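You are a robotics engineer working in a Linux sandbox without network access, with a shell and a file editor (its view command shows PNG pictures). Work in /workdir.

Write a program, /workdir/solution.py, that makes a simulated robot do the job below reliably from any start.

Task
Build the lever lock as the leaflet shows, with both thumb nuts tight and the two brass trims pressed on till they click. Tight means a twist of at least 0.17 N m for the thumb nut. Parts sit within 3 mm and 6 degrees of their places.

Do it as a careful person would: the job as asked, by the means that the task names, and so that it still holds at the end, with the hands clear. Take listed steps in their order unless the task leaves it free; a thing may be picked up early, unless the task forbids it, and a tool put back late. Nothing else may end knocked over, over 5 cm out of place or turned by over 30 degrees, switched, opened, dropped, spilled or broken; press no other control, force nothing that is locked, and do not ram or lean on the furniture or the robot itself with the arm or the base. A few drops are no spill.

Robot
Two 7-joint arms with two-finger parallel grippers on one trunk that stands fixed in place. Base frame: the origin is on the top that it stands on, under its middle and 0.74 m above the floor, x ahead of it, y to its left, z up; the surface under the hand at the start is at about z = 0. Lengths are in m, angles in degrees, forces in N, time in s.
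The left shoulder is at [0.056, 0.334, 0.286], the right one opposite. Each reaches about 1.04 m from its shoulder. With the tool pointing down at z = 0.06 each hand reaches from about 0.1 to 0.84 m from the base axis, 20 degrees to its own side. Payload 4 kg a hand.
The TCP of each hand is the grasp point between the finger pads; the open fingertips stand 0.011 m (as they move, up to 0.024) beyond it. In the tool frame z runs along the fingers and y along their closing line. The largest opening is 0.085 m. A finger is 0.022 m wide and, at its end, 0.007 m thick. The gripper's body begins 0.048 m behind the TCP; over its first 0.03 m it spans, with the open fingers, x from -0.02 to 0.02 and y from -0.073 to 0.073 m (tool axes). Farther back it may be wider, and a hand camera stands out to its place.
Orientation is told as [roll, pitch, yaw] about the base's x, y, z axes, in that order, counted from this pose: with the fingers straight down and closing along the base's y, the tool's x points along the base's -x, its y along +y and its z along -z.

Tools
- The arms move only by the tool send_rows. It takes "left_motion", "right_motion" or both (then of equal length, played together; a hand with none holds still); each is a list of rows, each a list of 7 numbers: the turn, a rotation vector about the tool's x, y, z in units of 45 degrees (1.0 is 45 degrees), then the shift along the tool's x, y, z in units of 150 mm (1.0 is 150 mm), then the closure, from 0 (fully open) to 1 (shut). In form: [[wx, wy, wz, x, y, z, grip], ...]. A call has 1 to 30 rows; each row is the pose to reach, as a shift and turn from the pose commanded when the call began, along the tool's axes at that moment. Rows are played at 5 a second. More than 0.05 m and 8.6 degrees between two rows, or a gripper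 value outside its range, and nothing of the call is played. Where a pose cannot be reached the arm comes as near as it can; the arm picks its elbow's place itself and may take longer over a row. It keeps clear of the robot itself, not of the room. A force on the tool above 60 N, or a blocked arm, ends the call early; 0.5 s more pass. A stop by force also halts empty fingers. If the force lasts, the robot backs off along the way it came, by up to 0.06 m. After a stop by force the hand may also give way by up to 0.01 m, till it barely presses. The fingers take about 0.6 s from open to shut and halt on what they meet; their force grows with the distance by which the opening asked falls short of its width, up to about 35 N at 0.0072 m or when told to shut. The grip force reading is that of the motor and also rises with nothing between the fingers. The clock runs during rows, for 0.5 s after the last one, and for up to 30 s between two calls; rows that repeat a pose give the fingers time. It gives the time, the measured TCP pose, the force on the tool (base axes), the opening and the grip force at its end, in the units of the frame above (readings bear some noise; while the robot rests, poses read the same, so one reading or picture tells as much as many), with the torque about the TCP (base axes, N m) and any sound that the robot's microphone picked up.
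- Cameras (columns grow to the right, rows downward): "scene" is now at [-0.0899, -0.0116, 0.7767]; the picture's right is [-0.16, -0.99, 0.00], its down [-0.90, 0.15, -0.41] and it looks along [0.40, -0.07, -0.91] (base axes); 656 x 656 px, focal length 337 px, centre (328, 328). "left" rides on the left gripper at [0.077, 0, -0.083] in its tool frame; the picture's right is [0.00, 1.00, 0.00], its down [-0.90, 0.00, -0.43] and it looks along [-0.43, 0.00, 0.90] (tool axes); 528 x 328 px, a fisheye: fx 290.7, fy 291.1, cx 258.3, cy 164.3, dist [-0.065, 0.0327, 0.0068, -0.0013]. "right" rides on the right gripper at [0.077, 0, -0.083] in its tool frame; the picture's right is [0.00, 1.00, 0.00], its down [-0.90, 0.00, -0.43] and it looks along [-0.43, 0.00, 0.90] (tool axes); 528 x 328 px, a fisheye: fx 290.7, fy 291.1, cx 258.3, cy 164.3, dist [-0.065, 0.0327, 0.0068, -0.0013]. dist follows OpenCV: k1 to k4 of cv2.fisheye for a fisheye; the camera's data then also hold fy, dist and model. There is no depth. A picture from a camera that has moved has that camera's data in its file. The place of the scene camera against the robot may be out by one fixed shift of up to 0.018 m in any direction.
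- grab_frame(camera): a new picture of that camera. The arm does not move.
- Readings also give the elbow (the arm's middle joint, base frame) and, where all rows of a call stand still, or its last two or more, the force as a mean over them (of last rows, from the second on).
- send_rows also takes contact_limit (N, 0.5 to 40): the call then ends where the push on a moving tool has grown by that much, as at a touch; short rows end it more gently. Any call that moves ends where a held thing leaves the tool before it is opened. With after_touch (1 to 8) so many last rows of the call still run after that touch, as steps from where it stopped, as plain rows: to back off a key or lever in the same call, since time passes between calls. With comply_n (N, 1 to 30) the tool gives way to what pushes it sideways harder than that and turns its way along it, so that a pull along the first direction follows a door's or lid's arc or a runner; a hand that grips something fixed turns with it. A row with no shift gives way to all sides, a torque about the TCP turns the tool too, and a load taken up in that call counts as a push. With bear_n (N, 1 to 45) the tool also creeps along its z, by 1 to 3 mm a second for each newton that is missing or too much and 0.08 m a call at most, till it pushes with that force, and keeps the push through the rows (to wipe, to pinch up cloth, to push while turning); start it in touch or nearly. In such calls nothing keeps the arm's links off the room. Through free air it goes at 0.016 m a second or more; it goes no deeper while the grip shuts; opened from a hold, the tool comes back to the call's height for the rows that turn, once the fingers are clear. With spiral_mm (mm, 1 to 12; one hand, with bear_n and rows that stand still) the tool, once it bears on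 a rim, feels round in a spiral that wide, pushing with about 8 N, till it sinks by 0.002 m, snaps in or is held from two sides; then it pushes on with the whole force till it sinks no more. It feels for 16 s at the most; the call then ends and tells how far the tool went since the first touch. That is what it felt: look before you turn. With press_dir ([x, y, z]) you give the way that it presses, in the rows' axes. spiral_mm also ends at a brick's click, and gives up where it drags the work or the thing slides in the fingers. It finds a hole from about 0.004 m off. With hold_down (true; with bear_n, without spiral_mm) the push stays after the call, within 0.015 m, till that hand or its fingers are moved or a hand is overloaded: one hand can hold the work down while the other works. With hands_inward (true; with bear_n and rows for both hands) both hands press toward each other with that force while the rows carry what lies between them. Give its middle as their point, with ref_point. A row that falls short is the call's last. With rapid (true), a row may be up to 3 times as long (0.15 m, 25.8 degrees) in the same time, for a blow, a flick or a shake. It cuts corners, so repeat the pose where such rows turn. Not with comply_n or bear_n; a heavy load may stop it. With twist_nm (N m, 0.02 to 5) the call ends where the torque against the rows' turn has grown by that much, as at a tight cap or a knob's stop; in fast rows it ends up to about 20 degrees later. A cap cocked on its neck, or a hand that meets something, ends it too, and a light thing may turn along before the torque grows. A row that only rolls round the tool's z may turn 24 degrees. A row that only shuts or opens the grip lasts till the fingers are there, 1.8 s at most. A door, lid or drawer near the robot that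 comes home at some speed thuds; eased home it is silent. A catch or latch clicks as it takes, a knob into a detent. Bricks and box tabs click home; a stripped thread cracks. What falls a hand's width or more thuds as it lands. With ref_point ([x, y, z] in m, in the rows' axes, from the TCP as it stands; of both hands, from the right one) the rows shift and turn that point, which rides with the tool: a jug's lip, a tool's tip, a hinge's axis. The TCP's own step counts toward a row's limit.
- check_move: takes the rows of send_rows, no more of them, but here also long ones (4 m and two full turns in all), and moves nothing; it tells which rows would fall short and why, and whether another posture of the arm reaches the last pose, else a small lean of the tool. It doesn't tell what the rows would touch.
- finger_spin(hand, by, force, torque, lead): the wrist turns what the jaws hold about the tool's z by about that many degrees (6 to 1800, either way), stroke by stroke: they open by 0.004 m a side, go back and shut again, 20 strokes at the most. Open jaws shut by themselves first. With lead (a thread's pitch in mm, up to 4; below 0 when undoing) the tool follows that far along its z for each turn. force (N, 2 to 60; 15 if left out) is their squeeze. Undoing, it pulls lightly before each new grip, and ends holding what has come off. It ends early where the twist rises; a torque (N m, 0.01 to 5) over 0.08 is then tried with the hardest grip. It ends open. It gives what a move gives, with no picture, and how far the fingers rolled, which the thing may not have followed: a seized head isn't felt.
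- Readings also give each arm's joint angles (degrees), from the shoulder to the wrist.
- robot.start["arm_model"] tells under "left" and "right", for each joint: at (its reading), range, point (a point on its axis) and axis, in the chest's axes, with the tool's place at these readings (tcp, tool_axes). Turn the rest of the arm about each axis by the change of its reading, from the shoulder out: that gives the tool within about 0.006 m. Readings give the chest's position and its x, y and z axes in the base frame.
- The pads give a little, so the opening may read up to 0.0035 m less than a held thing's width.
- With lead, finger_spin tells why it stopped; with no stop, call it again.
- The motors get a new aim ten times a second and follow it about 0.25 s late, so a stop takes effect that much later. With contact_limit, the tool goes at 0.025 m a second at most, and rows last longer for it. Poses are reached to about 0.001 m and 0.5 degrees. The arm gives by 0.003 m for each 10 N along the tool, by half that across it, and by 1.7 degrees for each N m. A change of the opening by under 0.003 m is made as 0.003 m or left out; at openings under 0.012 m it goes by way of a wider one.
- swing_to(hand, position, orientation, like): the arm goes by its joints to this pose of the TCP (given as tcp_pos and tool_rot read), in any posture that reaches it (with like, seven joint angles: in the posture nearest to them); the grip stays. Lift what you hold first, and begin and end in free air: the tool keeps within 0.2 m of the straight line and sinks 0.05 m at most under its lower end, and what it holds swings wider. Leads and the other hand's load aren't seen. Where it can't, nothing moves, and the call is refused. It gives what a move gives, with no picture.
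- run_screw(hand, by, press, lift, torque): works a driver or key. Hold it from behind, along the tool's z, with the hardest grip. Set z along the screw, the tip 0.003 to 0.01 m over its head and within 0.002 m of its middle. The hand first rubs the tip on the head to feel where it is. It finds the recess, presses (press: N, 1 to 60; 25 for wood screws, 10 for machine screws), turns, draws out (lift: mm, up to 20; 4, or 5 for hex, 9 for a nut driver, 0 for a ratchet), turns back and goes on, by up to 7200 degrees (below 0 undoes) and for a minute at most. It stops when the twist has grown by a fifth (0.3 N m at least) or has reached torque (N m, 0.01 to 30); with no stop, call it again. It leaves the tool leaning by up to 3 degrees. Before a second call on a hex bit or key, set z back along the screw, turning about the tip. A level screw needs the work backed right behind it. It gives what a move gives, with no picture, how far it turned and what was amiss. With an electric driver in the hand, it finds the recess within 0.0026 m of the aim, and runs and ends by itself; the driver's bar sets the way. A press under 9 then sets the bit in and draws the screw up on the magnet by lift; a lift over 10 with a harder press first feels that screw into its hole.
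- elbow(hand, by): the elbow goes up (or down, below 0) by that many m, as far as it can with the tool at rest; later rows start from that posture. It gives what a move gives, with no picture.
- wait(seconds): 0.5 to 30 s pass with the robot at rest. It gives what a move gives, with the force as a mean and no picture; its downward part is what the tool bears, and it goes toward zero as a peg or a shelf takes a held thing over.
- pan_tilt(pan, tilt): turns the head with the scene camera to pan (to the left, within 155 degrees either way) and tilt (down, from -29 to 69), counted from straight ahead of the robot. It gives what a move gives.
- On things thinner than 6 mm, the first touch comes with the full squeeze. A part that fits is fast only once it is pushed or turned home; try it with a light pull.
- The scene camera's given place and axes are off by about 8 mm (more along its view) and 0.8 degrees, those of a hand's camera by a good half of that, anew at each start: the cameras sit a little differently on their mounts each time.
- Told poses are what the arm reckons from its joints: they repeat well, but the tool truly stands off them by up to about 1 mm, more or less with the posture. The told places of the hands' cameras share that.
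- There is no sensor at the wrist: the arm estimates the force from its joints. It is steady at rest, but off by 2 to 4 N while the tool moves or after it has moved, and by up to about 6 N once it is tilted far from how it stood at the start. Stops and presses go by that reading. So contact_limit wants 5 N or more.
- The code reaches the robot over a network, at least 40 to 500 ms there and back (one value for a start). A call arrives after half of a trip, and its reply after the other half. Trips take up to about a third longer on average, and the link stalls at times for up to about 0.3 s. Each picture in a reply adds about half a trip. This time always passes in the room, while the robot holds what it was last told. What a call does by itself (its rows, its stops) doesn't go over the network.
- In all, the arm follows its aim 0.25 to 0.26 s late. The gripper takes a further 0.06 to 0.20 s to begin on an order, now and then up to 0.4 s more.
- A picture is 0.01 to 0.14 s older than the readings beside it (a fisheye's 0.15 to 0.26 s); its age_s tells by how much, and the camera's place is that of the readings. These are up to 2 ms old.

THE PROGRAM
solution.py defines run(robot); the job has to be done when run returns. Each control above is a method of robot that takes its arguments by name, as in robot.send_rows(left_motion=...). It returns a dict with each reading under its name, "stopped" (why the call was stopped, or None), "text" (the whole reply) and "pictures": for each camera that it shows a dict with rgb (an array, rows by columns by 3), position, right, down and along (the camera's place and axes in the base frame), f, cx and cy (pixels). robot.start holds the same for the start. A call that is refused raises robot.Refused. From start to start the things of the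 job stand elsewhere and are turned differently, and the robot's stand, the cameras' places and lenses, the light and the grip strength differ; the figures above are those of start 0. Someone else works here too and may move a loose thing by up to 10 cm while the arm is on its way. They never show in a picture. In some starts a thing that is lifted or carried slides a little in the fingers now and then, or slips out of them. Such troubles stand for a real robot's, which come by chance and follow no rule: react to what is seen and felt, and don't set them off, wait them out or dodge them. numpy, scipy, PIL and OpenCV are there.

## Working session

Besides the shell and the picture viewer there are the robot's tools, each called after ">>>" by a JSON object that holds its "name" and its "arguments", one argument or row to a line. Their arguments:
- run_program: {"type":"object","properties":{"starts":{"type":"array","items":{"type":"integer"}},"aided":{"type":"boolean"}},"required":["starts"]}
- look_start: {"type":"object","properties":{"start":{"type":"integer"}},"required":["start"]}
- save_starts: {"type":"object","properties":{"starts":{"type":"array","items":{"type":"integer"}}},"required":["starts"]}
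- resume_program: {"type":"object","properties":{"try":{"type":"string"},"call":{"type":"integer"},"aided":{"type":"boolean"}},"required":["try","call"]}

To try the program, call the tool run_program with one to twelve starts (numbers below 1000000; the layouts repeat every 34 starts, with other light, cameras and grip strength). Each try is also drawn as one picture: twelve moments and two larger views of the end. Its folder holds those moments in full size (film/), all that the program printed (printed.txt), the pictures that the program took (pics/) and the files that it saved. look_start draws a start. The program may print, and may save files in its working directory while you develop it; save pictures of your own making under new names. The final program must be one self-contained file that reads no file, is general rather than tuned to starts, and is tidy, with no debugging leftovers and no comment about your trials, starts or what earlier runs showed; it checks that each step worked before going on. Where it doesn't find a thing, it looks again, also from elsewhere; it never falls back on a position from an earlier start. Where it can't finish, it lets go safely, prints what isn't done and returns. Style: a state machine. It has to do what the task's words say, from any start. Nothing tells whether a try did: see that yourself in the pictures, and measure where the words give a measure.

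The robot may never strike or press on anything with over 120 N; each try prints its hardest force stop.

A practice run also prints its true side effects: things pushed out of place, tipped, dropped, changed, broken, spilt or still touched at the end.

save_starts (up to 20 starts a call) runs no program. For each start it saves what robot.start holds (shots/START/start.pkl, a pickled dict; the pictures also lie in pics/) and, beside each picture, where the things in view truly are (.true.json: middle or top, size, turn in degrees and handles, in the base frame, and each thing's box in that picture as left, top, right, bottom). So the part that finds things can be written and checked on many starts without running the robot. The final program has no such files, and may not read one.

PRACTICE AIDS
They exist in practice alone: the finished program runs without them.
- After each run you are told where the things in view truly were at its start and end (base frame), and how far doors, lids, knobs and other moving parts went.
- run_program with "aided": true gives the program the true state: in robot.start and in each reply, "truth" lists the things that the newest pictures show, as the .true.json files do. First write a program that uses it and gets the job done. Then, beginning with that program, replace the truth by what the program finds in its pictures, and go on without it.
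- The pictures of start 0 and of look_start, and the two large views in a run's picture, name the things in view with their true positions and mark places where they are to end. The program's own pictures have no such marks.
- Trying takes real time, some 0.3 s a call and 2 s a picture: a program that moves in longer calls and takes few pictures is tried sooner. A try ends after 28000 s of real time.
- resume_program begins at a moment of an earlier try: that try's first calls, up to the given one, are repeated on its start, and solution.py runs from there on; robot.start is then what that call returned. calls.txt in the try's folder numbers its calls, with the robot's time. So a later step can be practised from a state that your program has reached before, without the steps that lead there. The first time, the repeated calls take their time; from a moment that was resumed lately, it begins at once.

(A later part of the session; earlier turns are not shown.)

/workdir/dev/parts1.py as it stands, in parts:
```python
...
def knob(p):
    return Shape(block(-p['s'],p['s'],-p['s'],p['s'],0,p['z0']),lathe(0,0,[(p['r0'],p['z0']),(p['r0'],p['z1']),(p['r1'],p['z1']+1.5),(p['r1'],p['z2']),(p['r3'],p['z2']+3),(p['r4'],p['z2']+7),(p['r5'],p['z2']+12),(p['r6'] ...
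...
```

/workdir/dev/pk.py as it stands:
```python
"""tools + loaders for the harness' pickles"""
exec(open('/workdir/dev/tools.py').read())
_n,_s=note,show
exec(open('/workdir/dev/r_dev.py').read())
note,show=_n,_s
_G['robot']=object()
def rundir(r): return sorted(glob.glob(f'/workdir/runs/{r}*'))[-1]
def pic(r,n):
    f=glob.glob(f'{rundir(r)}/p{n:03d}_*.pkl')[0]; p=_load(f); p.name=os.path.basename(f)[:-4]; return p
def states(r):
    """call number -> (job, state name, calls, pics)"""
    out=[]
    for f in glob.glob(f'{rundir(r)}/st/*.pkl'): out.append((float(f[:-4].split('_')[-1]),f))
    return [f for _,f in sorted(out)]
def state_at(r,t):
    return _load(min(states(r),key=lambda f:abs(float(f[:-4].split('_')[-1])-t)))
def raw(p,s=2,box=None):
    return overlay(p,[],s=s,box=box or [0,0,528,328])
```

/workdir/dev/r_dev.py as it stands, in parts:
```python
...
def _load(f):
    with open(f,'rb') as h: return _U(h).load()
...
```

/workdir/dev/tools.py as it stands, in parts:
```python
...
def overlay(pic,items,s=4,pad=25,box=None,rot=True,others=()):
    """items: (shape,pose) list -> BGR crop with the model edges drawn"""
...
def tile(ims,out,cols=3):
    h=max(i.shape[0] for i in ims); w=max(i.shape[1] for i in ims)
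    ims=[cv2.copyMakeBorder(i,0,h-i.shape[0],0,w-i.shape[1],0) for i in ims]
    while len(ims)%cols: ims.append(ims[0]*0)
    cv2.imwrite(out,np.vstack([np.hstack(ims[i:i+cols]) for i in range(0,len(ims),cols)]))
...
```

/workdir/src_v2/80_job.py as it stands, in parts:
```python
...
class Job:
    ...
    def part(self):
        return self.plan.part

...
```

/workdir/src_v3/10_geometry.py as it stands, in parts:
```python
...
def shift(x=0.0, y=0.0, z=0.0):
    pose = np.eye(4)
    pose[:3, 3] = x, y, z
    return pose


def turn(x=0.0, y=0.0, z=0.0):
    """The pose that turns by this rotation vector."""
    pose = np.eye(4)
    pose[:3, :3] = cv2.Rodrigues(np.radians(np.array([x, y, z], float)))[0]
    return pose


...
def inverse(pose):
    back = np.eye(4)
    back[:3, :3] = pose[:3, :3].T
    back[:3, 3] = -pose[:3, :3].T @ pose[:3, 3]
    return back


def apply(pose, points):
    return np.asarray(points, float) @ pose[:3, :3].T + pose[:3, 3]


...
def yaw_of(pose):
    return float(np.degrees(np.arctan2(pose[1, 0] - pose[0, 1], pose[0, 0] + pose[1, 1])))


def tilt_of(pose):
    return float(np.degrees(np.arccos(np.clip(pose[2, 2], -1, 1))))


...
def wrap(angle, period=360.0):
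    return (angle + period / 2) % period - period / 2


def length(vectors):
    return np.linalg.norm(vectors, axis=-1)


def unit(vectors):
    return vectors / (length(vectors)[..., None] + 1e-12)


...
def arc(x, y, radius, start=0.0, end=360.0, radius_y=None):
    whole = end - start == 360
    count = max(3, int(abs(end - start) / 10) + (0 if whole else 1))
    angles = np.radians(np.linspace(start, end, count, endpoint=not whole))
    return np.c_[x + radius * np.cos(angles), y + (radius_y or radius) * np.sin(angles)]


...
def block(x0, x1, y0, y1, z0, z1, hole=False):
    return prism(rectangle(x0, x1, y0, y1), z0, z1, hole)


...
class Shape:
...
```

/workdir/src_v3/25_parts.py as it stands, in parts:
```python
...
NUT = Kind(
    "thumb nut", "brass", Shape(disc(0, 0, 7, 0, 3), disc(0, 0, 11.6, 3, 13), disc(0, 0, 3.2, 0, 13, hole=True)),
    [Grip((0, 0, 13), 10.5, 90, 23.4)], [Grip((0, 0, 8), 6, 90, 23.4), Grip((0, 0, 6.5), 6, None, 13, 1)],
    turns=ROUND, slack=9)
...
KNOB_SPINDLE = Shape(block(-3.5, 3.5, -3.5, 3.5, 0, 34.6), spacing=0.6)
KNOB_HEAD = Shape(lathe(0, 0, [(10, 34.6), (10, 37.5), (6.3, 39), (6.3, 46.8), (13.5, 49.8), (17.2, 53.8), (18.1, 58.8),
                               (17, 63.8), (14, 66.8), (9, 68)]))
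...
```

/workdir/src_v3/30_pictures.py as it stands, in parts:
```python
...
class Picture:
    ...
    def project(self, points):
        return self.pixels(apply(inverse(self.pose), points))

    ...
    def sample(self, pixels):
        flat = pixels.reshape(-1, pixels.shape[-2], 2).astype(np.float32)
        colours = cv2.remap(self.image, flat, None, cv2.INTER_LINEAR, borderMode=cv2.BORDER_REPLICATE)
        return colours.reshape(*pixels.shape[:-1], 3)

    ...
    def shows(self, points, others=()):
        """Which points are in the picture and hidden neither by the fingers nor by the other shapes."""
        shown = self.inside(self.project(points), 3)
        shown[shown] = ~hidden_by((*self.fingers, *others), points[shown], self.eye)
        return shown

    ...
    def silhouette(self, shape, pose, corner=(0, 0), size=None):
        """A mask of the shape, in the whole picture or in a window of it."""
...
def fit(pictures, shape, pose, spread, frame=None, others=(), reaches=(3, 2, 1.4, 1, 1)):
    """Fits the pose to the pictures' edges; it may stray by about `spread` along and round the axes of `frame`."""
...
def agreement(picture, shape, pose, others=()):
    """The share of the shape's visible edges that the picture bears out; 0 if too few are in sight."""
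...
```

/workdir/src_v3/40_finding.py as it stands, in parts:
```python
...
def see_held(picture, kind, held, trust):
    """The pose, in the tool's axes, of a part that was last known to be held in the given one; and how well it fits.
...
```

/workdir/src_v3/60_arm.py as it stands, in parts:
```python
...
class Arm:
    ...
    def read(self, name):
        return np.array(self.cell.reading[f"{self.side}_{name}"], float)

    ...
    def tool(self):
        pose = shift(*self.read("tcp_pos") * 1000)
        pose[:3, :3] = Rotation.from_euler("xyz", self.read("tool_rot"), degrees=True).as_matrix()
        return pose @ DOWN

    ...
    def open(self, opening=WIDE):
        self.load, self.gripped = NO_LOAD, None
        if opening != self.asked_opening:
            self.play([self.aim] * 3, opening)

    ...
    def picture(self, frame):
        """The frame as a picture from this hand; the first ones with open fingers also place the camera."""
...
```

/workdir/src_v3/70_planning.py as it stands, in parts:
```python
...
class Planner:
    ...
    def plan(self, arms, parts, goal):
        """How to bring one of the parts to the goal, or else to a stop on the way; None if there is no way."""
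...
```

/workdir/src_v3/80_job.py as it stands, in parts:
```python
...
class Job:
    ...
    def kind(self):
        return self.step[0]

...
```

```bash
cd /workdir && cat src/30_pictures.py; sed -n 1,298p src/10_geometry.py | grep -n -e '^def ' -e '^class ' -e '    def ' | cut -c1-150
```

```text
# ----------------------------------------------------------------------------------------------
# Pictures, and fitting shapes to their edges
# ----------------------------------------------------------------------------------------------

GAMMA = 2.2

# For each colour: the hue's middle and half-width, where saturation and brightness fade in and out,
# and the contrast with its surroundings that a thing of this colour shows.
COLOURS = {
    "brass": (57, 23, (0.04, 0.09, 2, 3), (25, 50, 300, 301), 0.22),
    "orange": (11, 11, (0.25, 0.38, 2, 3), (70, 110, 300, 301), 0.3),
    "red": (1, 12, (0.5, 0.65, 2, 3), (50, 80, 300, 301), 0.1),
    "blue": (212, 14, (0.55, 0.72, 2, 3), (70, 100, 300, 301), 0.1),
    "yellow": (47, 11, (0.45, 0.65, 2, 3), (70, 110, 300, 301), 0.1),
    "green": (145, 22, (0.4, 0.6, 2, 3), (45, 70, 300, 301), 0.1),
    "purple": (280, 25, (0.3, 0.5, 2, 3), (45, 70, 300, 301), 0.1),
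    "white": (0, 360, (-1, 0, 0.2, 0.33), (70, 110, 300, 301), 0.25),
    "steel": (0, 360, (-1, 0, 0.2, 0.36), (40, 70, 300, 301), 0.25),
    "black": (0, 360, (-1, 0, 2, 3), (-1, 0, 70, 110), 0.3),
    "coil": (0, 360, (-1, 0, 0.25, 0.42), (40, 70, 300, 301), 0.18),
}


class Picture:
    """One frame with its camera; `pose` is the camera's place as far as it is known."""

    def __init__(self, data, camera, tool=None, opening=WIDE):
        self.camera, self.tool, self.opening = camera, tool, opening
        self.fingers = [] if tool is None else [(FINGER, pose) for pose in finger_poses(tool, opening)]
        self.rgb = np.asarray(data["rgb"])
        self.image = self.rgb.astype(np.float32)
        self.focal = np.array([data["f"], data.get("fy", data["f"])], float)
        self.centre = np.array([data["cx"], data["cy"]], float)
        self.fisheye = np.array(data["dist"], float) if data.get("model") == "fisheye" else None
        axes = np.array([data["right"], data["down"], data["along"]], float).T
        self.told = shift(*np.array(data["position"], float) * 1000)
        self.told[:3, :3] = Rotation.from_matrix(axes).as_matrix()
        self.pose = self.told.copy()
        self.balls, self.tints = NO_LOAD, {}

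    @property
    def eye(self):
        return self.pose[:3, 3]

    @property
    def grain(self):
        """How many mm of the bench under the camera a pixel spans."""
        return self.eye[2] / self.focal[0]

    def _bend(self, angle):
        k, square = self.fisheye, angle * angle
        return 1 + square * (k[0] + square * (k[1] + square * (k[2] + square * k[3])))

    def pixels(self, local):
        """Pixels of points given in the camera's axes."""
        if self.fisheye is None:
            return local[..., :2] / np.maximum(local[..., 2:], 1e-3) * self.focal + self.centre
        off = length(local[..., :2]) + 1e-9
        angle = np.minimum(np.arctan2(off, local[..., 2]), 1.5)
        return local[..., :2] * (angle * self._bend(angle) / off)[..., None] * self.focal + self.centre

    def project(self, points):
        return self.pixels(apply(inverse(self.pose), points))

    def inside(self, pixels, border=2):
        size = np.array(self.rgb.shape[1::-1])
        return np.all((pixels >= border) & (pixels <= size - 1 - border), -1)

    def sample(self, pixels):
        flat = pixels.reshape(-1, pixels.shape[-2], 2).astype(np.float32)
        colours = cv2.remap(self.image, flat, None, cv2.INTER_LINEAR, borderMode=cv2.BORDER_REPLICATE)
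        return colours.reshape(*pixels.shape[:-1], 3)

    def visible(self, shape, pose, others=()):
        """Indices of the shape's edge points in plain sight, and which of them are outlines."""
        index, outline = shape.visible(apply(inverse(pose), self.eye))
        shown = self.shows(apply(pose, shape.points[index]), others)
        return index[shown], outline[shown]

    def shows(self, points, others=()):
        """Which points are in the picture and hidden neither by the fingers nor by the other shapes."""
        shown = self.inside(self.project(points), 3)
        shown[shown] = ~hidden_by((*self.fingers, *others), points[shown], self.eye)
        return shown

    def normals(self, points, tangents):
        pixels = self.project(points)
        along = unit(self.project(points + 0.1 * tangents) - pixels)
        return pixels, np.c_[along[:, 1], -along[:, 0]]

    def edges_near(self, pixels, normals, reach):
        """For each pixel, the signed distance to the likeliest edge across it, and its strength."""
        half = int(2 * (2 * reach + 1.5))
        steps = np.arange(-half, half + 1) / 2
        line = pixels[:, None] + normals[:, None] * steps[:, None]
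        side = np.c_[-normals[:, 1], normals[:, 0]][:, None]
        colours = (self.sample(line) + self.sample(line + side) + self.sample(line - side)) / 3
        light = 255 * (colours / 255) ** GAMMA
        slope = light[:, 2:] - light[:, :-2] + 0.5 * np.pad(light[:, 4:] - light[:, :-4], ((0, 0), (1, 1), (0, 0)))
        strength = length(slope) / 2
        before, here, after = strength[:, :-2], strength[:, 1:-1], strength[:, 2:]
        level = colours[:, 2:-2].max(2) + 10
        plain = here * np.sqrt(128 / (level + 20)) / (GAMMA * (level / 255) ** (GAMMA - 1))
        steps = steps[2:-2]
        worth = np.where((here >= before) & (here > after), plain, 0) * np.exp(-0.5 * (steps / reach) ** 2)
        pick = np.arange(len(pixels)), worth.argmax(1)
        a, b, c = before[pick], here[pick], after[pick]
        offset = steps[pick[1]] + 0.25 * (a - c) / np.minimum(a - 2 * b + c, -1e-6)
        return offset, np.where(worth[pick] > 0, plain[pick], 0)

    def edge_field(self):
        """Each pixel's edge direction as a doubled angle, of length 0 (flat) to 1 (a clear edge)."""
        smooth = cv2.GaussianBlur(self.image, (0, 0), 0.6)
        gx, gy = (cv2.Sobel(smooth, cv2.CV_32F, *order, scale=0.125) for order in ((1, 0), (0, 1)))
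        xx, yy, xy = (gx * gx).sum(2), (gy * gy).sum(2), (gx * gy).sum(2)
        faint = 0.3 * (smooth.max(2) + 30)
        return np.dstack([xx - yy, 2 * xy]) / (xx + yy + faint)[..., None]

    def tint(self, colour):
        """For each pixel, from 0 to 1, how well it fits a small thing of this colour."""
        if colour and colour not in self.tints:
            image = self._wires[0] if colour == "coil" else self._smooth
            hue, saturation, value = cv2.split(cv2.cvtColor(image, cv2.COLOR_RGB2HSV))
            middle, width, vivid, bright, stands_out = COLOURS[colour]
            wood = hue[(hue > 15) & (hue < 38) & (saturation > 0.25)]
            if colour == "brass":
                middle += (np.median(wood) if len(wood) > 0.03 * hue.size else 25) - 29
            tint = np.clip(0.5 + (width - np.abs(wrap(hue - middle))) / 5, 0, 1)
            tint *= np.interp(saturation, vivid, (0, 1, 1, 0)) * np.interp(value, bright, (0, 1, 1, 0))
            contrast = np.interp((self._darkness if colour == "black" else self._contrast) / stands_out, (0.5, 1), (0, 1))
            if colour == "coil":
                contrast = np.maximum(self._wires[1], np.interp(self.grain, (0.7, 1), (0, 0.7)) * contrast)
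            self.tints[colour] = (tint * contrast).astype(np.float32)
        return self.tints.get(colour)

    def _smooth(self):
        return cv2.GaussianBlur(self.image, (0, 0), 0.7)

    def _contrast(self):
        """How much each pixel differs from the most similar ground near it."""
        ground = np.log(cv2.medianBlur(self.rgb, 2 * min(int(38 / self.grain), 70) + 1) + np.float32(15))
        own, reach = np.log(self._smooth + 15), int(14 / self.grain)
        return np.min([length(own - np.roll(ground, step, (0, 1))) for step in itertools.product((-reach, reach), repeat=2)], 0)

    def _darkness(self):
        """How much darker each pixel is than the darker ground near it."""
        light = self._smooth.mean(2) + 15
        ground = percentile_filter(light[::8, ::8], 25, min(int(11 / self.grain), 20))
        return np.log(cv2.resize(ground, light.shape[::-1]) / light)

    def _wires(self):
        """The colour of fine bright lines, and from 0 to 1 how clearly they alternate with dark ones."""
        reach = int(2.2 / self.grain + 0.9)
        kernel = cv2.getStructuringElement(cv2.MORPH_ELLIPSE, (2 * reach + 1, 2 * reach + 1))
        bright, dark = (cv2.morphologyEx(self.image, way, kernel) for way in (cv2.MORPH_CLOSE, cv2.MORPH_OPEN))
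        above, below = (cv2.GaussianBlur(a.mean(2), (0, 0), 0.6 * reach) for a in (bright - self.image, self.image - dark))
        return bright, np.interp(np.minimum(above, below) / (self.image.mean(2) + 60), (0.018, 0.035), (0, 1))

    def levelled(self, grain):
        """The picture as a coarser camera at the same place would take it looking straight down."""
        half = 160
        level = Picture({"rgb": np.zeros((2 * half, 2 * half, 3), np.uint8), "f": self.eye[2] / grain, "cx": half, "cy": half,
                         "right": (1, 0, 0), "down": (0, -1, 0), "along": -UP, "position": self.eye / 1000}, self.camera)
        pixels = self.project(level.on_plane(np.dstack(np.mgrid[:2 * half, :2 * half][::-1]).astype(float), 0))
        level.image = self.sample(pixels)
        level.edge_field *= self.inside(pixels, 4)[..., None]
        return level

    def silhouette(self, shape, pose, corner=(0, 0), size=None):
        """A mask of the shape, in the whole picture or in a window of it."""
        mask = np.zeros(self.rgb.shape[:2] if size is None else size[::-1], np.uint8)
        for rings, hole in shape.solids:
            rings = np.round((self.project(apply(pose @ inverse(shape.drawn), rings)) - corner) * 16).astype(np.int32)
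            if hole:
                cv2.fillPoly(mask, [rings[-1]], 0, shift=4)
                continue
            ahead = np.roll(rings, -1, 1)
            for polygon in (*rings, *np.stack([rings[:-1], ahead[:-1], ahead[1:], rings[1:]], 2).reshape(-1, 4, 2)):
                cv2.fillPoly(mask, [polygon], 1, shift=4)
        return mask

    def on_plane(self, pixels, z):
        """Where the rays through these pixels meet the level plane at height z."""
        rays = np.concatenate([(pixels - self.centre) / self.focal, np.ones_like(pixels[..., :1])], -1)
        if self.fisheye is not None:
            angle = bent = length(rays[..., :2]) + 1e-9
            for _ in range(6):
                angle = bent / self._bend(angle)
            rays[..., 2] = bent / np.tan(angle)
        rays = rays @ self.pose[:3, :3].T
        return self.eye + rays * (z - self.eye[2]) / np.minimum(rays[..., 2:], -1e-3)


def edge_equations(picture, shape, pose, frame, index, reach):
    """Normal equations for the small motion, in `frame`, that lays the shape's edges on the picture's."""
    points = apply(pose, shape.points[index])
    pixels, normals = picture.normals(points, shape.tangents[index] @ pose[:3, :3].T)
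    offset, strength = picture.edges_near(pixels, normals, reach)
    weight = np.clip(strength / 15, 0, 1) ** 2 / (1 + (offset / (0.4 * reach)) ** 2) ** 2
    pull = np.sum((picture.project(points + 0.01 * frame[:3, :3].T[:, None]) - pixels) * normals, 2).T / 0.01
    slopes = np.c_[pull, np.radians(np.cross(apply(inverse(frame), points), pull))]
    weight *= min(1.0, 150 / len(index)) / (0.5 * reach) ** 2
    return slopes.T @ (slopes * weight[:, None]), slopes.T @ (weight * offset)


def fit(pictures, shape, pose, spread, frame=None, others=(), reaches=(3, 2, 1.4, 1, 1)):
    """Fits the pose to the pictures' edges; it may stray by about `spread` along and round the axes of `frame`."""
    frame = shift(*pose[:3, 3]) if frame is None else frame
    prior = np.diag(1 / np.maximum(spread, 1e-3) ** 2)
    held, total = inverse(frame) @ pose, np.zeros(6)
    for count, reach in enumerate(reaches):
        if count % 3 == 0:
            shown = [picture.visible(shape, pose, others)[0] for picture in pictures]
        matrix, pull = prior.copy(), -prior @ total
        for picture, index in zip(pictures, shown):
            if len(index) > 5:
                more, harder = edge_equations(picture, shape, pose, frame @ shift(*total[:3]), index, reach)
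                matrix, pull = matrix + more, pull + harder
        total += np.linalg.solve(matrix, pull)
        pose = frame @ nudge(total) @ held
    return pose


def agreement(picture, shape, pose, others=()):
    """The share of the shape's visible edges that the picture bears out; 0 if too few are in sight."""
    index, outline = picture.visible(shape, pose, others)
    if len(index) < 12:
        return 0.0
    pixels, normals = picture.normals(apply(pose, shape.points[index]), shape.tangents[index] @ pose[:3, :3].T)
    offset, strength = picture.edges_near(pixels, normals, 1.0)
    good = np.clip(strength / 12, 0, 1) * np.exp(-0.5 * (offset / 0.7) ** 2)
    return float(np.average(good, weights=np.where(outline, 1.0, 0.4)))


def doubled(normals):
    return np.c_[normals[:, 0] ** 2 - normals[:, 1] ** 2, 2 * normals[:, 0] * normals[:, 1]]


def match(picture, shape, poses, radius, tint=None):
    """Slides the shape in each pose over the picture, by up to `radius` mm; gives scores and poses, best first.

    `tint` tells for each pixel, from 0 to 1, how well it fits the shape's colour."""
    layers = picture.edge_field if tint is None else np.dstack([picture.edge_field, tint])
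    found = []
    for pose in poses:
        eye = apply(inverse(pose), picture.eye)
        index, outline = shape.visible(eye)
        pixels, normals = picture.normals(apply(pose, shape.points[index]), shape.tangents[index] @ pose[:3, :3].T)
        middle = apply(pose, shape.points.mean(0))
        scale = picture.focal[0] / length(middle - picture.eye)
        slide, rim = int(radius * scale) + 1, max(2, int(2.5 * scale))
        corner = np.floor(pixels.min(0)).astype(int) - rim - 1
        size = np.ceil(pixels.max(0)).astype(int) - corner + rim + 2
        if size.max() > 2 * layers.shape[1]:
            continue
        weights = np.where(outline, 1.0, 0.4)
        template = np.zeros((size[1], size[0], layers.shape[2]), np.float32)
        cells = np.round(pixels - corner).astype(int)
        np.add.at(template[..., :2], (cells[:, 1], cells[:, 0]), doubled(normals) * (weights / weights.sum())[:, None])
        if tint is not None:
            body = picture.silhouette(shape, pose, corner, size)
            around = cv2.dilate(body, np.ones((2 * rim + 1, 2 * rim + 1), np.uint8)) - body
            template[..., 2] = 0.7 * body / body.sum() - 0.5 * around / around.sum()
        origin = np.float32([[1, 0, slide - corner[0]], [0, 1, slide - corner[1]]])
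        window = cv2.warpAffine(layers, origin, tuple(map(int, size + 2 * slide)), flags=cv2.INTER_NEAREST)
        _, score, _, best = cv2.minMaxLoc(cv2.matchTemplate(window, template, cv2.TM_CCORR))
        moved = picture.on_plane(picture.project(middle) + best - slide, middle[2])
        found.append((score, shift(*(moved - middle)) @ pose))
    return sorted(found, key=lambda item: -item[0])


def slides(picture, shape, pose, frame):
    """The likeliest poses of a held thing that may have slid along the pads and turned between them."""
    index, outline = picture.visible(shape, pose)
    if len(index) < 12:
        return []
    index, outline = (column[::len(index) // 200 + 1] for column in (index, outline))
    steps = np.arange(-12, 13) * 0.75
    shifts = np.array(list(itertools.product(steps, [0], steps)))
    found = []
    for angle in range(-24, 25, 3):
        turned = frame @ turn(y=angle) @ inverse(frame) @ pose
        points = apply(turned, shape.points[index])
        _, normals = picture.normals(points, shape.tangents[index] @ turned[:3, :3].T)
        pixels = picture.project(points + (shifts @ frame[:3, :3].T)[:, None]).astype(np.float32)
        field = cv2.remap(picture.edge_field, pixels, None, cv2.INTER_LINEAR)
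        scores = np.average(np.sum(field * doubled(normals), 2), 1, np.where(outline, 1.0, 0.4))
        found.append((scores.max(), shift(*frame[:3, :3] @ shifts[scores.argmax()]) @ turned))
    return [pose for _, pose in sorted(found, key=lambda item: -item[0])[:3]]


def measure_mount(frames, guess=None):
    """The hand camera's place in the tool's axes, from frames that show the wide open pads; and the fit's worth."""
    pictures = [Picture(frame, "hand") for frame in frames]
    camera = DOWN @ CAMERA_MOUNT
    for picture in pictures:
        picture.pose = camera
    if guess is None:
        grid = itertools.product((-6, -2, 2, 6), (-6, -2, 2, 6), range(-15, 16, 2))
        starts = [tool for _, tool in match(pictures[0], PADS, [shift(*camera[:3, :3] @ p) @ DOWN for p in grid], 3)[:5]]
    else:
        starts = [camera @ inverse(guess)]
    fits = []
    for tool in starts:
        roots = [(PAD_ROOTS, tool)]
        tool = fit(pictures, PADS, tool, [5, 5, 5, 1, 1, 1], others=roots, reaches=(3, 2, 2, 1.4, 1, 1, 1, 1, 1))
        fits.append((np.mean([agreement(picture, PADS, tool, roots) for picture in pictures]), tool))
    worth, tool = max(fits, key=lambda item: item[0])
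    return inverse(tool) @ camera, worth
24:def shift(x=0.0, y=0.0, z=0.0):
30:def turn(x=0.0, y=0.0, z=0.0):
37:def planar(x, y, z=0.0, yaw=0.0):
41:def nudge(step):
46:def inverse(pose):
53:def apply(pose, points):
57:def rotation_vector(pose):
61:def yaw_of(pose):
65:def tilt_of(pose):
69:def level(pose, z=0.0):
73:def about(pose, yaw):
78:def apart(first, second):
84:def grid(xs, ys, z):
88:def spaced(points, gap):
97:def wrap(angle, period=360.0):
101:def length(vectors):
105:def unit(vectors):
113:def arc(x, y, radius, start=0.0, end=360.0, radius_y=None):
120:def rectangle(x0, x1, y0, y1):
124:def rounded(x0, x1, y0, y1, radius):
129:def prism(outline, z0, z1, hole=False):
135:def block(x0, x1, y0, y1, z0, z1, hole=False):
139:def lathe(x, y, profile, hole=False):
143:def disc(x, y, radius, z0, z1, hole=False):
147:def rod(radius, y0, y1):
153:class Shape:
156:    def __init__(self, *solids, spacing=1.2, pose=np.eye(4), opaque=None):
169:    def _edges(rings, hole, spacing):
187:    def grid(self):
207:    def centre(self):
211:    def _contains(self, points):
217:    def hides(self, points, eye):
234:    def visible(self, eye):
243:class Assembly:
246:    def __init__(self, members):
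251:    def hides(self, points, eye):
254:    def visible(self, eye):
264:class Relief:
269:    def __init__(self, centre, things, half=150):
284:    def headroom(self, points, margin=0):
293:def hidden_by(things, points, eye):
```

```bash
cd /workdir && cat > dev/t_sp.py <<'E'
exec(open('/workdir/dev/pk.py').read())
def data():
    out=[]
    for d in sorted(glob.glob('runs/02[67]_*')):
        R=os.path.basename(d)
        if 'gauge [' not in open(d+'/log.txt').read(): continue
        for f in states(R)[-8:]:
            job,name,_,n=_load(f)
            if name=='align' and len(job.bench.fitted)==19:
                p=pic(R,n+1); p.name=R[-3:]; out.append((p,fit([p],KNOB_HEAD,p.tool@job.plan.held,[1,1,1,0.5,0.5,0])))
    return out
if __name__=='__main__':
  D=data()
  for half in (3.5,3.8,4.0):
    S=Shape(block(-half,half,-half,half,0,34.6),spacing=0.4); print(half)
    for p,pose in D:
        head=[(KNOB_HEAD,pose)]
        fits=[fit([p],S,pose@turn(z=y),[1,1,1,0,0,10],others=head,reaches=(2,1.4,1,1,1,1,1)) for y in range(-40,50,10)]
        a=np.array([agreement(p,S,f,head) for f in fits]); y=np.array([wrap(yaw_of(inverse(pose)@f),90) for f in fits]); o=np.argsort(-a)[:4]
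        print('  ',p.name,y[o].round(1),a[o].round(2),(inverse(pose)@fits[o[0]])[:3,3])
E
OMP_NUM_THREADS=1 python dev/t_sp.py
```

```text
3.5
   138 [  3.7   3.6   3.6 -31.2] [0.84 0.84 0.84 0.58] [ 0.09 -0.26  0.35]
   139 [3.9 5.  5.1 5.3] [0.83 0.82 0.82 0.82] [-0.08  0.    0.31]
   141 [3.8 4.3 2.9 4.1] [0.84 0.84 0.84 0.84] [-0.18 -0.05  0.73]
   144 [-0.9 -0.7 -0.8  6.1] [0.81 0.81 0.81 0.77] [ 0.31 -0.5   1.18]
   145 [12.2 12.2 12.3 12.4] [0.74 0.74 0.74 0.74] [ 0.15  0.87 -0.1 ]
   146 [-7.5 -7.9  4.5  4.3] [0.74 0.73 0.68 0.68] [-0.35 -0.1   0.11]
   150 [ 2.9 -1.  -1.2 -1.2] [0.82 0.81 0.81 0.81] [-0.29  0.04  0.77]
   152 [8.1 8.2 8.1 8.3] [0.82 0.82 0.81 0.81] [ 0.11 -0.39  0.95]
   174 [ 2.3 -7.9 -8.   8.5] [0.57 0.56 0.55 0.54] [-0.32 -0.54  0.34]
   188 [-3.9 -4.  -3.9 -9.5] [0.84 0.84 0.84 0.73] [0.08 0.21 0.15]
   189 [ -9.6  -9.9 -10.4  -3.6] [0.73 0.73 0.73 0.71] [ 0.02 -0.36  0.18]
   190 [ 2.6  1.2 -3.1  4.1] [0.69 0.68 0.67 0.67] [-0.38 -0.06  0.52]
   192 [2.2 2.1 1.9 2.1] [0.84 0.84 0.84 0.84] [0.1  0.33 0.59]
3.8
   138 [ -3.2 -23.2 -23.8  12.6] [0.72 0.58 0.57 0.56] [ 0.45 -0.3   0.21]
   139 [  5.4   1.9 -17.  -18.2] [0.72 0.71 0.67 0.65] [ 0.52 -0.49 -0.33]
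   141 [-17.8   6.3   6.6 -19.7] [0.71 0.68 0.67 0.67] [ 0.4  -0.49  0.04]
   144 [ -4.2   1.2   8.4 -17.2] [0.75 0.71 0.68 0.65] [ 1.18 -1.3  -0.45]
   145 [  5.9   5.7   5.6 -12.4] [0.73 0.73 0.73 0.66] [ 0.13  0.37 -0.5 ]
   146 [ -7.1  -7.4 -10.9   5.4] [0.74 0.74 0.66 0.61] [ 0.03 -0.47 -0.14]
   150 [-2.6 -0.8  3.8 -9.5] [0.8  0.79 0.73 0.72] [ 0.61 -0.63 -0.92]
   152 [-9.3 22.4 22.   9.4] [0.79 0.69 0.69 0.68] [ 1.27 -1.39 -0.21]
   174 [ 9.2 -7.2  6.7 -6.9] [0.53 0.53 0.52 0.52] [ 0.06 -0.99 -0.04]
   188 [-5.6 -6.  13.6 12.7] [0.72 0.71 0.68 0.67] [ 0.46 -0.53 -0.31]
   189 [-1.2 -3.3  5.2  6.2] [0.78 0.72 0.71 0.7 ] [-0.2  -0.4   0.45]
   190 [ 3.2  4.4 -1.7  9.3] [0.65 0.65 0.6  0.58] [ 0.19 -0.54 -0.02]
   192 [  0.1  18.1  19.9 -14.4] [0.71 0.7  0.7  0.7 ] [ 0.69 -0.52 -0.24]
4.0
   138 [ -7.4  -9.4 -18.4  13.4] [0.76 0.73 0.69 0.46] [ 0.46 -0.27  0.49]
   139 [  1.   -3.8 -22.9   3.6] [0.67 0.63 0.61 0.61] [ 0.34 -0.89  0.07]
   141 [-24.3 -26.5 -26.8  29.2] [0.68 0.66 0.66 0.62] [ 0.47 -0.46  0.18]
   144 [-24.4 -25.7  30.8  30.5] [0.62 0.53 0.53 0.53] [ 0.65 -0.66  0.42]
   145 [ 1.4  1.7 -7.5 -7.8] [0.76 0.76 0.74 0.73] [0.2  0.74 0.24]
   146 [ -7.1  -4.6 -22.3 -26.2] [0.64 0.6  0.5  0.5 ] [ 0.2  -0.65 -0.08]
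   150 [-17.1 -17.5 -18.1   3.6] [0.68 0.67 0.67 0.6 ] [ 0.08 -0.15 -0.05]
   152 [ 30.   30.8 -10.7 -24.5] [0.68 0.65 0.58 0.55] [ 0.26 -0.73  0.35]
   174 [25.3 -5.1 10.7 14.7] [0.45 0.43 0.42 0.42] [-0.27 -0.82 -0.  ]
   188 [ 19.4  17.6  23.1 -37.1] [0.66 0.65 0.58 0.57] [ 0.52 -0.61  0.33]
   189 [ -1.1  -2.1   4.4 -20.1] [0.73 0.71 0.63 0.36] [ 0.02 -0.61  0.5 ]
   190 [  4.7   5.9 -35.8 -36.6] [0.59 0.58 0.5  0.5 ] [ 0.46 -0.51  0.35]
   192 [ 25.9  26.7 -26.5 -26.7] [0.68 0.65 0.58 0.58] [ 0.62 -0.43  0.21]
```

```bash
cd /workdir && cat > /tmp/a.py <<'E'
exec(open('/workdir/dev/pk.py').read())
ims=[]
for d in sorted(glob.glob('runs/02[67]_*')):
    R=os.path.basename(d)
    if 'gauge [' not in open(d+'/log.txt').read(): continue
    for f in states(R)[-8:]:
        job,name,_,n=_load(f)
        if name=='align' and len(job.bench.fitted)==19:
            ps=[pic(R,m) for m in (n-2,n-1,n,n+1)]
            out=[]
            for p in ps:
                pose=fit([p],KNOB_HEAD,p.tool@job.plan.held,[1,1,1,0.5,0.5,0]); out.append((inverse(p.tool)@pose@shift(z=55))[:3,3])
            out=np.array(out); print(R[-3:],out[-1]-out[:-1].mean(0),'sd',out[:-1].std(0),[round(p.opening,1) for p in ps])
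            if R[-3:] in('188','190'):
                for m in (n-6 if R[-3:]=='188' else n-2,n-1,n,n+1):
                    p=pic(R,m); c=p.project(apply(p.tool@job.plan.held,[0,0,12])); ims.append(overlay(p,[],s=6,box=[int(c[0]-28),int(c[1]-24),int(c[0]+28),int(c[1]+24)]))
tile(ims,'v/m.png',4)
E
OMP_NUM_THREADS=1 python /tmp/a.py 2>&1 | tail -30
```

```text
138 [ 0.04 -0.01 -0.02] sd [0.05 0.01 0.03] [35.5, 35.5, 35.5, 35.5]
139 [ 0.35  0.2  -0.38] sd [0.06 0.02 0.04] [35.5, 35.5, 35.5, 35.5]
141 [ 0.05  0.02 -0.07] sd [0.07 0.06 0.07] [35.5, 35.5, 35.5, 35.5]
144 [ 0.03  0.34 -0.23] sd [0.06 0.16 0.16] [35.3, 35.3, 35.3, 35.3]
145 [ 0.67  0.04 -0.88] sd [0.05 0.03 0.06] [35.2, 35.2, 35.2, 35.2]
146 [ 0.12 -0.1  -0.1 ] sd [0.15 0.06 0.16] [35.2, 35.2, 35.2, 35.2]
150 [ 0.11 -0.01 -0.1 ] sd [0.1  0.13 0.05] [35.6, 35.6, 35.6, 35.6]
152 [-0.88  0.16  0.72] sd [0.05 0.07 0.06] [35.6, 35.6, 35.6, 35.3]
174 [-0.24 -0.1   0.18] sd [0.15 0.02 0.16] [35.5, 35.5, 35.5, 35.5]
188 [ 0.1  -0.09 -0.28] sd [0.13 0.08 0.21] [35.7, 35.3, 35.3, 35.3]
189 [ 0.27  0.01 -0.35] sd [0.07 0.04 0.09] [35.7, 35.7, 35.7, 35.7]
190 [-0.16  0.07  0.08] sd [0.05 0.02 0.07] [35.6, 35.6, 35.6, 35.6]
192 [-0.06 -0.05  0.04] sd [0.02 0.02 0.04] [35.2, 35.2, 35.2, 35.2]
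```

View /workdir/v/m.png

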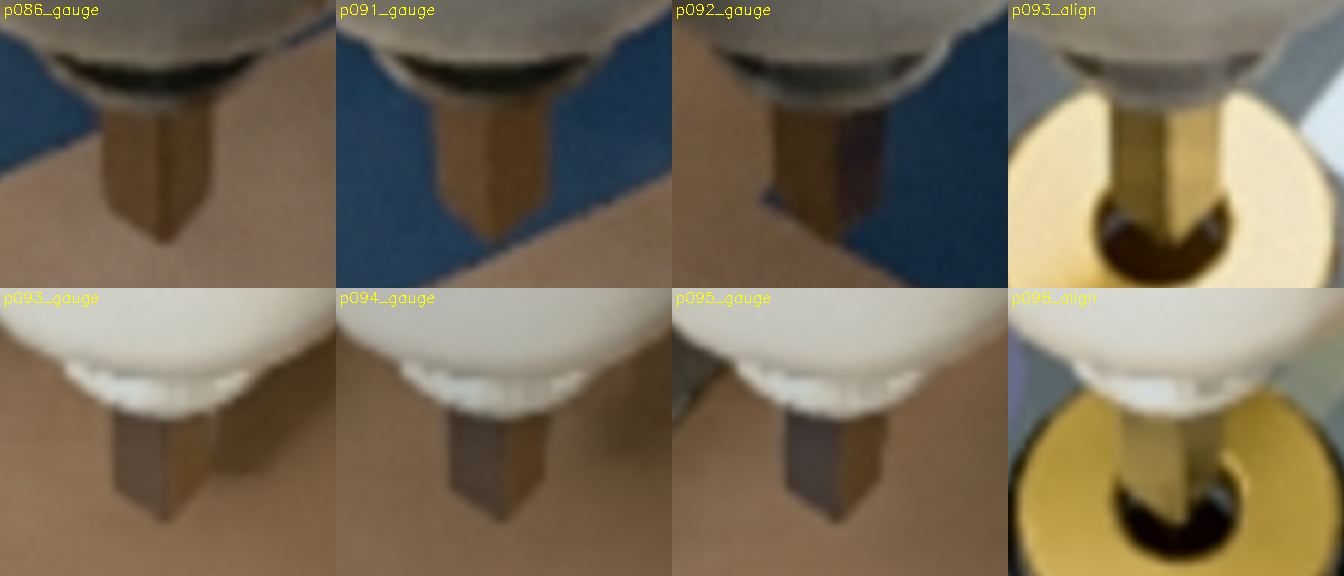

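```bash
cd /workdir && cat > dev/t_sp.py <<'E'
exec(open('/workdir/dev/pk.py').read())
def sp2(picture, pose, two=True, grow=None):
    near, head = (cv2.dilate(picture.silhouette(shape, pose), None, iterations=margin)
                  for shape, margin in ((KNOB_SPINDLE, 4), (KNOB_HEAD, 2)))
    pixels, colours = np.argwhere(near > head)[:, ::-1], picture.image[near > head]
    if not picture.shows(apply(pose, [(0, 0, 0), (0, 0, 3)]), [(KNOB_HEAD, pose)]).all():
        return 0.0, 0.0
    def misfit(values):
        square = apply(pose @ turn(z=values[0]), KNOB_SPINDLE.solids[0][0][0])
        square = np.roll(square, 1 - np.argmin(length(square - picture.eye)), 0)[:3]
        above = square + 10 * pose[:3, 2]
        corners = picture.project(np.r_[above[:1], square, above[:0:-1]]) + values[1:3]
        normals = unit(corners[[1, 2, 3, 4, 5]] - corners[[0, 1, 2, 3, 2]])[:, ::-1] * (-1, 1)
        beyond = pixels @ normals.T - np.sum(corners[1:] * normals, 1)
        body = 1 + np.tanh(values[3] - beyond[:, :4].max(1))
        terms = np.c_[np.ones(len(pixels)), pixels - corners[2], body, body * np.tanh(beyond[:, 4])]
        return np.r_[(colours - terms @ np.linalg.lstsq(terms, colours, rcond=None)[0]).ravel(),[(grow or 0)*values[3]]]
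    best = min((least_squares(misfit, [yaw, 0, 0, 0], x_scale=[5, 1, 1, 1], loss="soft_l1", f_scale=2, max_nfev=15)
                for yaw in (-30, -8, 8, 30)), key=lambda result: result.cost)
    doubt = np.abs(best.fun).mean() / np.abs(colours - np.median(colours, 0)).mean()
    return wrap(best.x[0], 90), min(1.5, (0.23 * unit(picture.eye - pose[:3, 3]) @ pose[:3, 2] / doubt) ** 2)
def data():
    out=[]
    for s in (1,3,6,11,12,18,25,28):
        D=_load(f'runs/025_start{s}/knob.pkl')
        for c in range(3):
            G=[d for d in D if d['what']=='hand' and d['cycle']==c]
            if G:
                P=[(d['pic'],fit([d['pic']],KNOB_HEAD,d['pose'],[1,1,1,.5,.5,0]),d) for d in G]
                out.append((f'{s}.{c}',[(p,pose,wrap(d['true']['yaw']-yaw_of(pose),90)) for p,pose,d in P]))
    T={'138':-1,'139':-8.1,'141':-4.2,'144':-0.4,'145':9.1,'146':1.1,'150':-7.1,'152':-2.5,'174':-2.4,'189':None,'190':7.5,'192':-1.1}
    for d in sorted(glob.glob('runs/02[67]_*')):
        R=os.path.basename(d)
        if R[-3:] not in T: continue
        for f in states(R)[-9:]:
            job,name,_,n=_load(f)
            if name=='gauge':
                ps=[]
                while glob.glob(f'{d}/p{n+1:03d}_gauge.pkl'): n+=1; ps.append(pic(R,n))
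                out.append((R[-3:],[(p,fit([p],KNOB_HEAD,p.tool@job.plan.held,[1,1,1,.5,.5,0]),T[R[-3:]] or 0) for p in ps]))
    return out
def vote(v):
    votes=np.r_[[(0,0.3)],v]; offsets = wrap(votes[:, 0] - votes[:, :1], 90)
    support = votes[:, 1] * np.exp(-(offsets / 3.5) ** 2); best = support.sum(1).argmax()
    return votes[best, 0] + np.average(offsets[best], weights=support[best]),support[best].sum()
if __name__=='__main__':
    for name,G in data():
        p,pose,t=G[0]; e=apply(inverse(pose@turn(z=t)),p.eye); view=wrap(np.degrees(np.arctan2(e[1],e[0])),90)
        s='%5s view %3.0f'%(name,view)
        for f in (see_spindle,sp2):
            v=np.array([f(p,pose) for p,pose,t in G]); y,w=vote(v); s+=' | %5.1f w%.1f'%(wrap(y-t,90),w)
        print(s,np.round(wrap(v[:,0]-t,90)).astype(int),v[:,1].round(1))
E
OMP_NUM_THREADS=1 python dev/t_sp.py
```

```text
  1.0 view  37 |   0.3 w2.4 |  -2.3 w4.4 [-2 -6 -2 -1 -6] [1.5 0.4 1.1 1.5 0.2]
  1.1 view  37 |   0.2 w1.9 |  -0.8 w7.4 [-1 -1 -1 -1  0] [1.5 1.5 1.5 1.5 1.5]
  3.0 view -35 |  -1.2 w7.4 |  -1.0 w7.4 [ 0 -2 -1 -1 -1] [1.5 1.5 1.5 1.5 1.5]
  3.1 view  43 |   0.2 w6.4 |   0.2 w7.3 [-1  1  1  0  0] [1.5 1.5 1.5 1.5 1.5]
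  3.2 view  20 |   1.8 w5.9 |   0.6 w7.4 [1 0 0 1 1] [1.5 1.5 1.5 1.5 1.5]
  6.0 view -43 |   0.4 w4.4 |   0.5 w3.2 [-1  0  4  4  7] [1.5 0.9 0.3 1.5 0.9]
  6.1 view -42 |  -0.7 w6.7 |  -0.9 w7.6 [-1 -1 -1  0 -1] [1.5 1.5 1.5 1.5 1.5]
  6.2 view  34 |  -0.9 w5.6 |  -2.0 w6.8 [-1 -2 -2 -3 -3] [1.5 1.5 1.5 1.2 1.5]
 11.0 view -45 |  -1.3 w0.5 |  -2.8 w0.9 [  0  -7  -3  -4 -11] [0.2 0.3 0.2 0.3 0.1]
 11.1 view  34 |   0.3 w4.2 |  -2.4 w4.1 [-2  2  1 -4 -4] [1.5 1.5 1.5 1.  1.5]
 11.2 view  35 |  -0.8 w5.6 |  -0.9 w6.9 [-2 -1 -1  1 -2] [1.5 1.5 1.5 1.5 1.5]
 12.0 view  36 |   1.4 w2.0 |  -2.1 w3.5 [ 0 -2  0 -6 -4] [0.4 1.  1.5 0.2 1.2]
 12.1 view  29 |   1.0 w2.4 |   0.2 w4.9 [ 0 -1  2 -2  0] [0.9 1.4 1.5 0.2 1.3]
 12.2 view -20 |   0.4 w6.4 |   0.4 w7.2 [1 0 1 0 0] [1.5 1.5 1.5 1.4 1.5]
 18.0 view -38 |   0.3 w1.5 |  -3.1 w2.8 [-3 -4  6 -2 -3] [1.  0.6 0.3 0.2 1.1]
 18.1 view -40 |   0.9 w6.5 |   1.7 w7.3 [3 1 1 1 2] [1.5 1.5 1.5 1.5 1.5]
 18.2 view -21 |  -1.8 w6.0 |  -1.7 w5.8 [-2 -1  1 -3 -3] [1.5 1.5 0.9 1.5 1.5]
 25.0 view -33 |   1.2 w5.7 |   1.3 w6.1 [ 1  3  1 -1  2] [1.5 1.5 1.5 1.5 0.9]
 25.1 view -43 |  -0.1 w6.6 |  -0.1 w7.2 [ 1 -1  1 -1  0] [1.5 1.5 1.5 1.5 1.5]
 25.2 view  -2 |   2.2 w5.2 |   2.4 w5.2 [-6  2  3  3  2] [1.5 1.5 0.8 1.5 1.5]
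 28.0 view -36 |  -0.8 w0.8 |   0.0 w1.5 [ 3 -6 -1  0 29] [0.7 0.1 1.  0.2 0.2]
  138 view -14 |  -1.0 w2.8 |  -1.3 w3.6 [-1 -1 -4] [1.5 1.5 0.7]
  139 view -40 |   1.2 w4.5 |   1.7 w4.4 [2 1 1] [1.5 1.5 1.5]
  141 view -43 |   0.3 w1.1 |  -2.5 w2.8 [-3 -2 -3 -2  0  1  7] [1.5 0.3 0.2 0.7 0.4 0.1 0.1]
  144 view -45 |  -1.4 w3.2 |  -1.3 w6.7 [-3  0 -1 -2  1 -2 -5] [1.3 1.  0.7 1.5 1.5 1.3 0.3]
  145 view  -8 |  -5.0 w2.6 |   4.0 w4.2 [4 4 1 5] [1.5 1.1 1.  1.2]
  146 view -44 |   0.6 w3.4 |  -0.6 w5.5 [-2  3 -2 -1  3  1 -1] [1.1 1.5 1.3 1.4 0.2 1.5 0.2]
  150 view -35 |   0.7 w2.4 |   2.1 w2.9 [ 5  0  1 -5 -3  6  2] [0.8 0.2 0.8 0.3 0.2 0.7 1.5]
  152 view -42 |   0.8 w4.5 |  -0.4 w3.4 [-1 -3  2] [1.5 1.5 1.5]
  174 view -44 |   1.0 w4.4 |  -1.7 w5.9 [-1 -1 -2 -2] [1.5 1.5 1.5 1.5]
  189 view  15 |  13.8 w4.7 |   5.4 w5.2 [5 5 8 4 7] [1.1 1.1 1.1 1.5 1.5]
  190 view  36 |   0.3 w2.5 |  -0.4 w3.4 [ 1  0 -1] [0.5 1.5 1.5]
  192 view  44 |  -1.2 w3.9 |  -0.6 w4.2 [ 0  0 -3] [1.5 1.5 1.5]
```

```bash
cd /workdir && cat > dev/t_nut.py <<'E'
exec(open('/workdir/dev/pk.py').read())
def rough(picture,pose):
    points=np.concatenate([np.c_[arc(0,0,r),np.full(len(arc(0,0,r)),13.0)] for r in (5,5.7,6.4,7.1,7.8,8.5,9.2)])
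    points=points[picture.shows(apply(pose,points))]
    if len(points)<40: return np.nan
    light=np.log(picture.sample(picture.project(apply(pose,points))[None])[0].mean(1)+20)
    x,y=points[:,:2].T; terms=np.c_[x*0+1,x,y,x*x-y*y,x*y]
    r=light-terms@np.linalg.lstsq(terms,light,rcond=None)[0]
    return r.std()
if __name__=='__main__':
  print(len(arc(0,0,5)),len(arc(0,0,9.2)))
  for d in sorted(glob.glob('runs/02[67]_*')):
    R=os.path.basename(d); out=[]
    S=[_load(f) for f in states(R)]
    for job,name,c,n in S:
        if len(job.bench.fitted) in (14,15) and job.plan and job.plan.part.kind is NUT and name in('grasp','align'):
            p=pic(R,n+(name=='align')); pose=job.part.pose if name=='grasp' else see_held(p,NUT,job.plan.held,0.25)[0]
            if name=='align': pose=p.tool@pose
            if tilt_of(pose)>40: continue
            ang=np.degrees(np.arccos(unit(p.eye-apply(pose,[0,0,13]))@pose[:3,2]))
            s='%s%d:%.0f(%.0f)'%(name[0],n,1000*rough(p,pose),ang)
            if name=='grasp' and job.part.strayed: s+='e['+' '.join('%.0f(%.0f)'%(1000*rough(q,pose),np.degrees(np.arccos(unit(q.eye-apply(pose,[0,0,13]))@pose[:3,2]))) for q in job.part.views)+']'
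            out.append(s)
    if out: print(R[-3:],' '.join(out))
E
OMP_NUM_THREADS=1 python dev/t_nut.py; grep -h -B12 " tight -\?[0-9]" runs/02[67]_*/log.txt >/dev/null; for d in runs/02[67]_*; do awk '/ plan /{n=($4=="thumb")} n&&/ insert \[/{g=$6} n&&/ tight -?[0-9]/{printf "%s/%s ",g,$4}' $d/log.txt; done
```

```text
36 36
7.08]/0.41 7.42]/0.22 7.51]/0.04 7.58]/-0.42 7.46]/1.06 6.65]/-0.81 8.10]/1.16 7.92]/0.72 7.39]/0.72 8.62]/1.15 6.66]/0.26 7.33]/0.39 7.06]/0.39 7.53]/-0.20 6.97]/-0.23 7.82]/1.16 7.72]/-0.01 6.84]/-0.09 7.74]/-0.26 7.01]/-0.46 7.02]/0.35 7.54]/0.61 7.98]/-0.02 7.13]/-0.07 7.18]/0.52 7.81]/0.88 7.14]/0.74 7.09]/0.15 Traceback (most recent call last):
  File "/workdir/dev/t_nut.py", line 17, in <module>
    p=pic(R,n+(name=='align')); pose=job.part.pose if name=='grasp' else see_held(p,NUT,job.plan.held,0.25)[0]
                                     ^^^^^^^^
AttributeError: 'Job' object has no attribute 'part'
```

```bash
cd /workdir && sed -i 's/job\.part\./job.plan.part./g; s/and job.plan.part.strayed/and getattr(job.plan.part,"strayed",0)/' dev/t_nut.py && OMP_NUM_THREADS=1 python dev/t_nut.py 2>&1 | fold -w 220
```

```text
(no output)
```

```bash
cd /workdir && OMP_NUM_THREADS=1 python dev/t_nut.py; echo rc $?; cat > /tmp/a.py <<'E'
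exec(open('/workdir/dev/pk.py').read())
R='027_start194'
import collections
for f in states(R)[150:165]:
    job,name,c,n=_load(f); print(name,len(job.bench.fitted),job.plan.part.kind.name,job.plan.part.kind is NUT,n)
E
python /tmp/a.py
```

```text
rc 137
choose 14 thumb nut True 95
choose 14 thumb nut True 97
grasp 14 thumb nut True 98
carry 14 thumb nut True 98
align 14 thumb nut True 98
screw 14 thumb nut True 99
recover 14 thumb nut True 99
choose 14 thumb nut True 99
choose 14 thumb nut True 101
grasp 14 thumb nut True 102
carry 14 thumb nut True 102
align 14 thumb nut True 102
screw 14 thumb nut True 103
recover 14 thumb nut True 103
choose 14 thumb nut True 103bash: 26936 Killed                     OMP_NUM_THREADS=1 python dev/t_nut.py
```

```bash
cd /workdir && sed -i 's/S=\[_load(f) for f in states(R)\]/S=(_load(f) for f in states(R)[95:])/' dev/t_nut.py && OMP_NUM_THREADS=1 python dev/t_nut.py 2>&1 | fold -w 220
```

```text
36 36
143 g86:6(32) a86:103(43) g89:6(28) a89:12(37)
174 g73:4(28) g76:4(28)e[6(7) 9(31)] a76:102(37) g78:21(28) a78:96(37)
188 g69:5(28) a69:106(39) g71:8(29) a71:103(40)
189 g76:5(33) a76:95(45) g78:7(51) g80:87(32)e[23(24)] g83:106(29)e[95(30) 69(31)] a83:329(40) g87:133(29)e[201(40) 193(39)] a87:348(40) g91:110(25)e[28(6) 107(41)] a91:227(33) g95:140(33)e[24(8) 113(40)] a95:372(45) g10
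5:6(25)e[4(5) 8(32)] a105:58(34)
190 g71:21(29) g74:9(27)e[5(42) 7(9)] a74:41(37) g76:5(29) a76:119(40)
192 g76:4(43) a76:27(57) g78:4(35) a78:31(47)
194 g74:3(28) g77:3(28)e[4(31) 3(31)] g80:56(34)e[14(8) 30(27)] a80:222(44) g84:72(34)e[94(48) 17(2)] a84:216(44) g88:57(26)e[22(9) 88(38)] a88:166(36) a89:164(36) a90:178(36) g94:44(27)e[23(6) 65(44)] a94:126(35) g98:37
(33)e[54(49) 13(3)] a98:148(40) g102:71(28)e[26(10) 45(40)] a102:255(40) g106:86(28)e[16(9) 63(38)] a106:251(40) g110:99(22)e[18(5) 55(47)] a110:259(34) a111:263(34) g115:68(28)e[57(32) 11(6)] a115:187(40) g119:58(26)e[1
8(9) 91(38)] a119:161(36) g123:44(27)e[27(10) 132(37)] a123:155(34) g127:83(28)e[16(10) 55(40)] a127:256(39)
```

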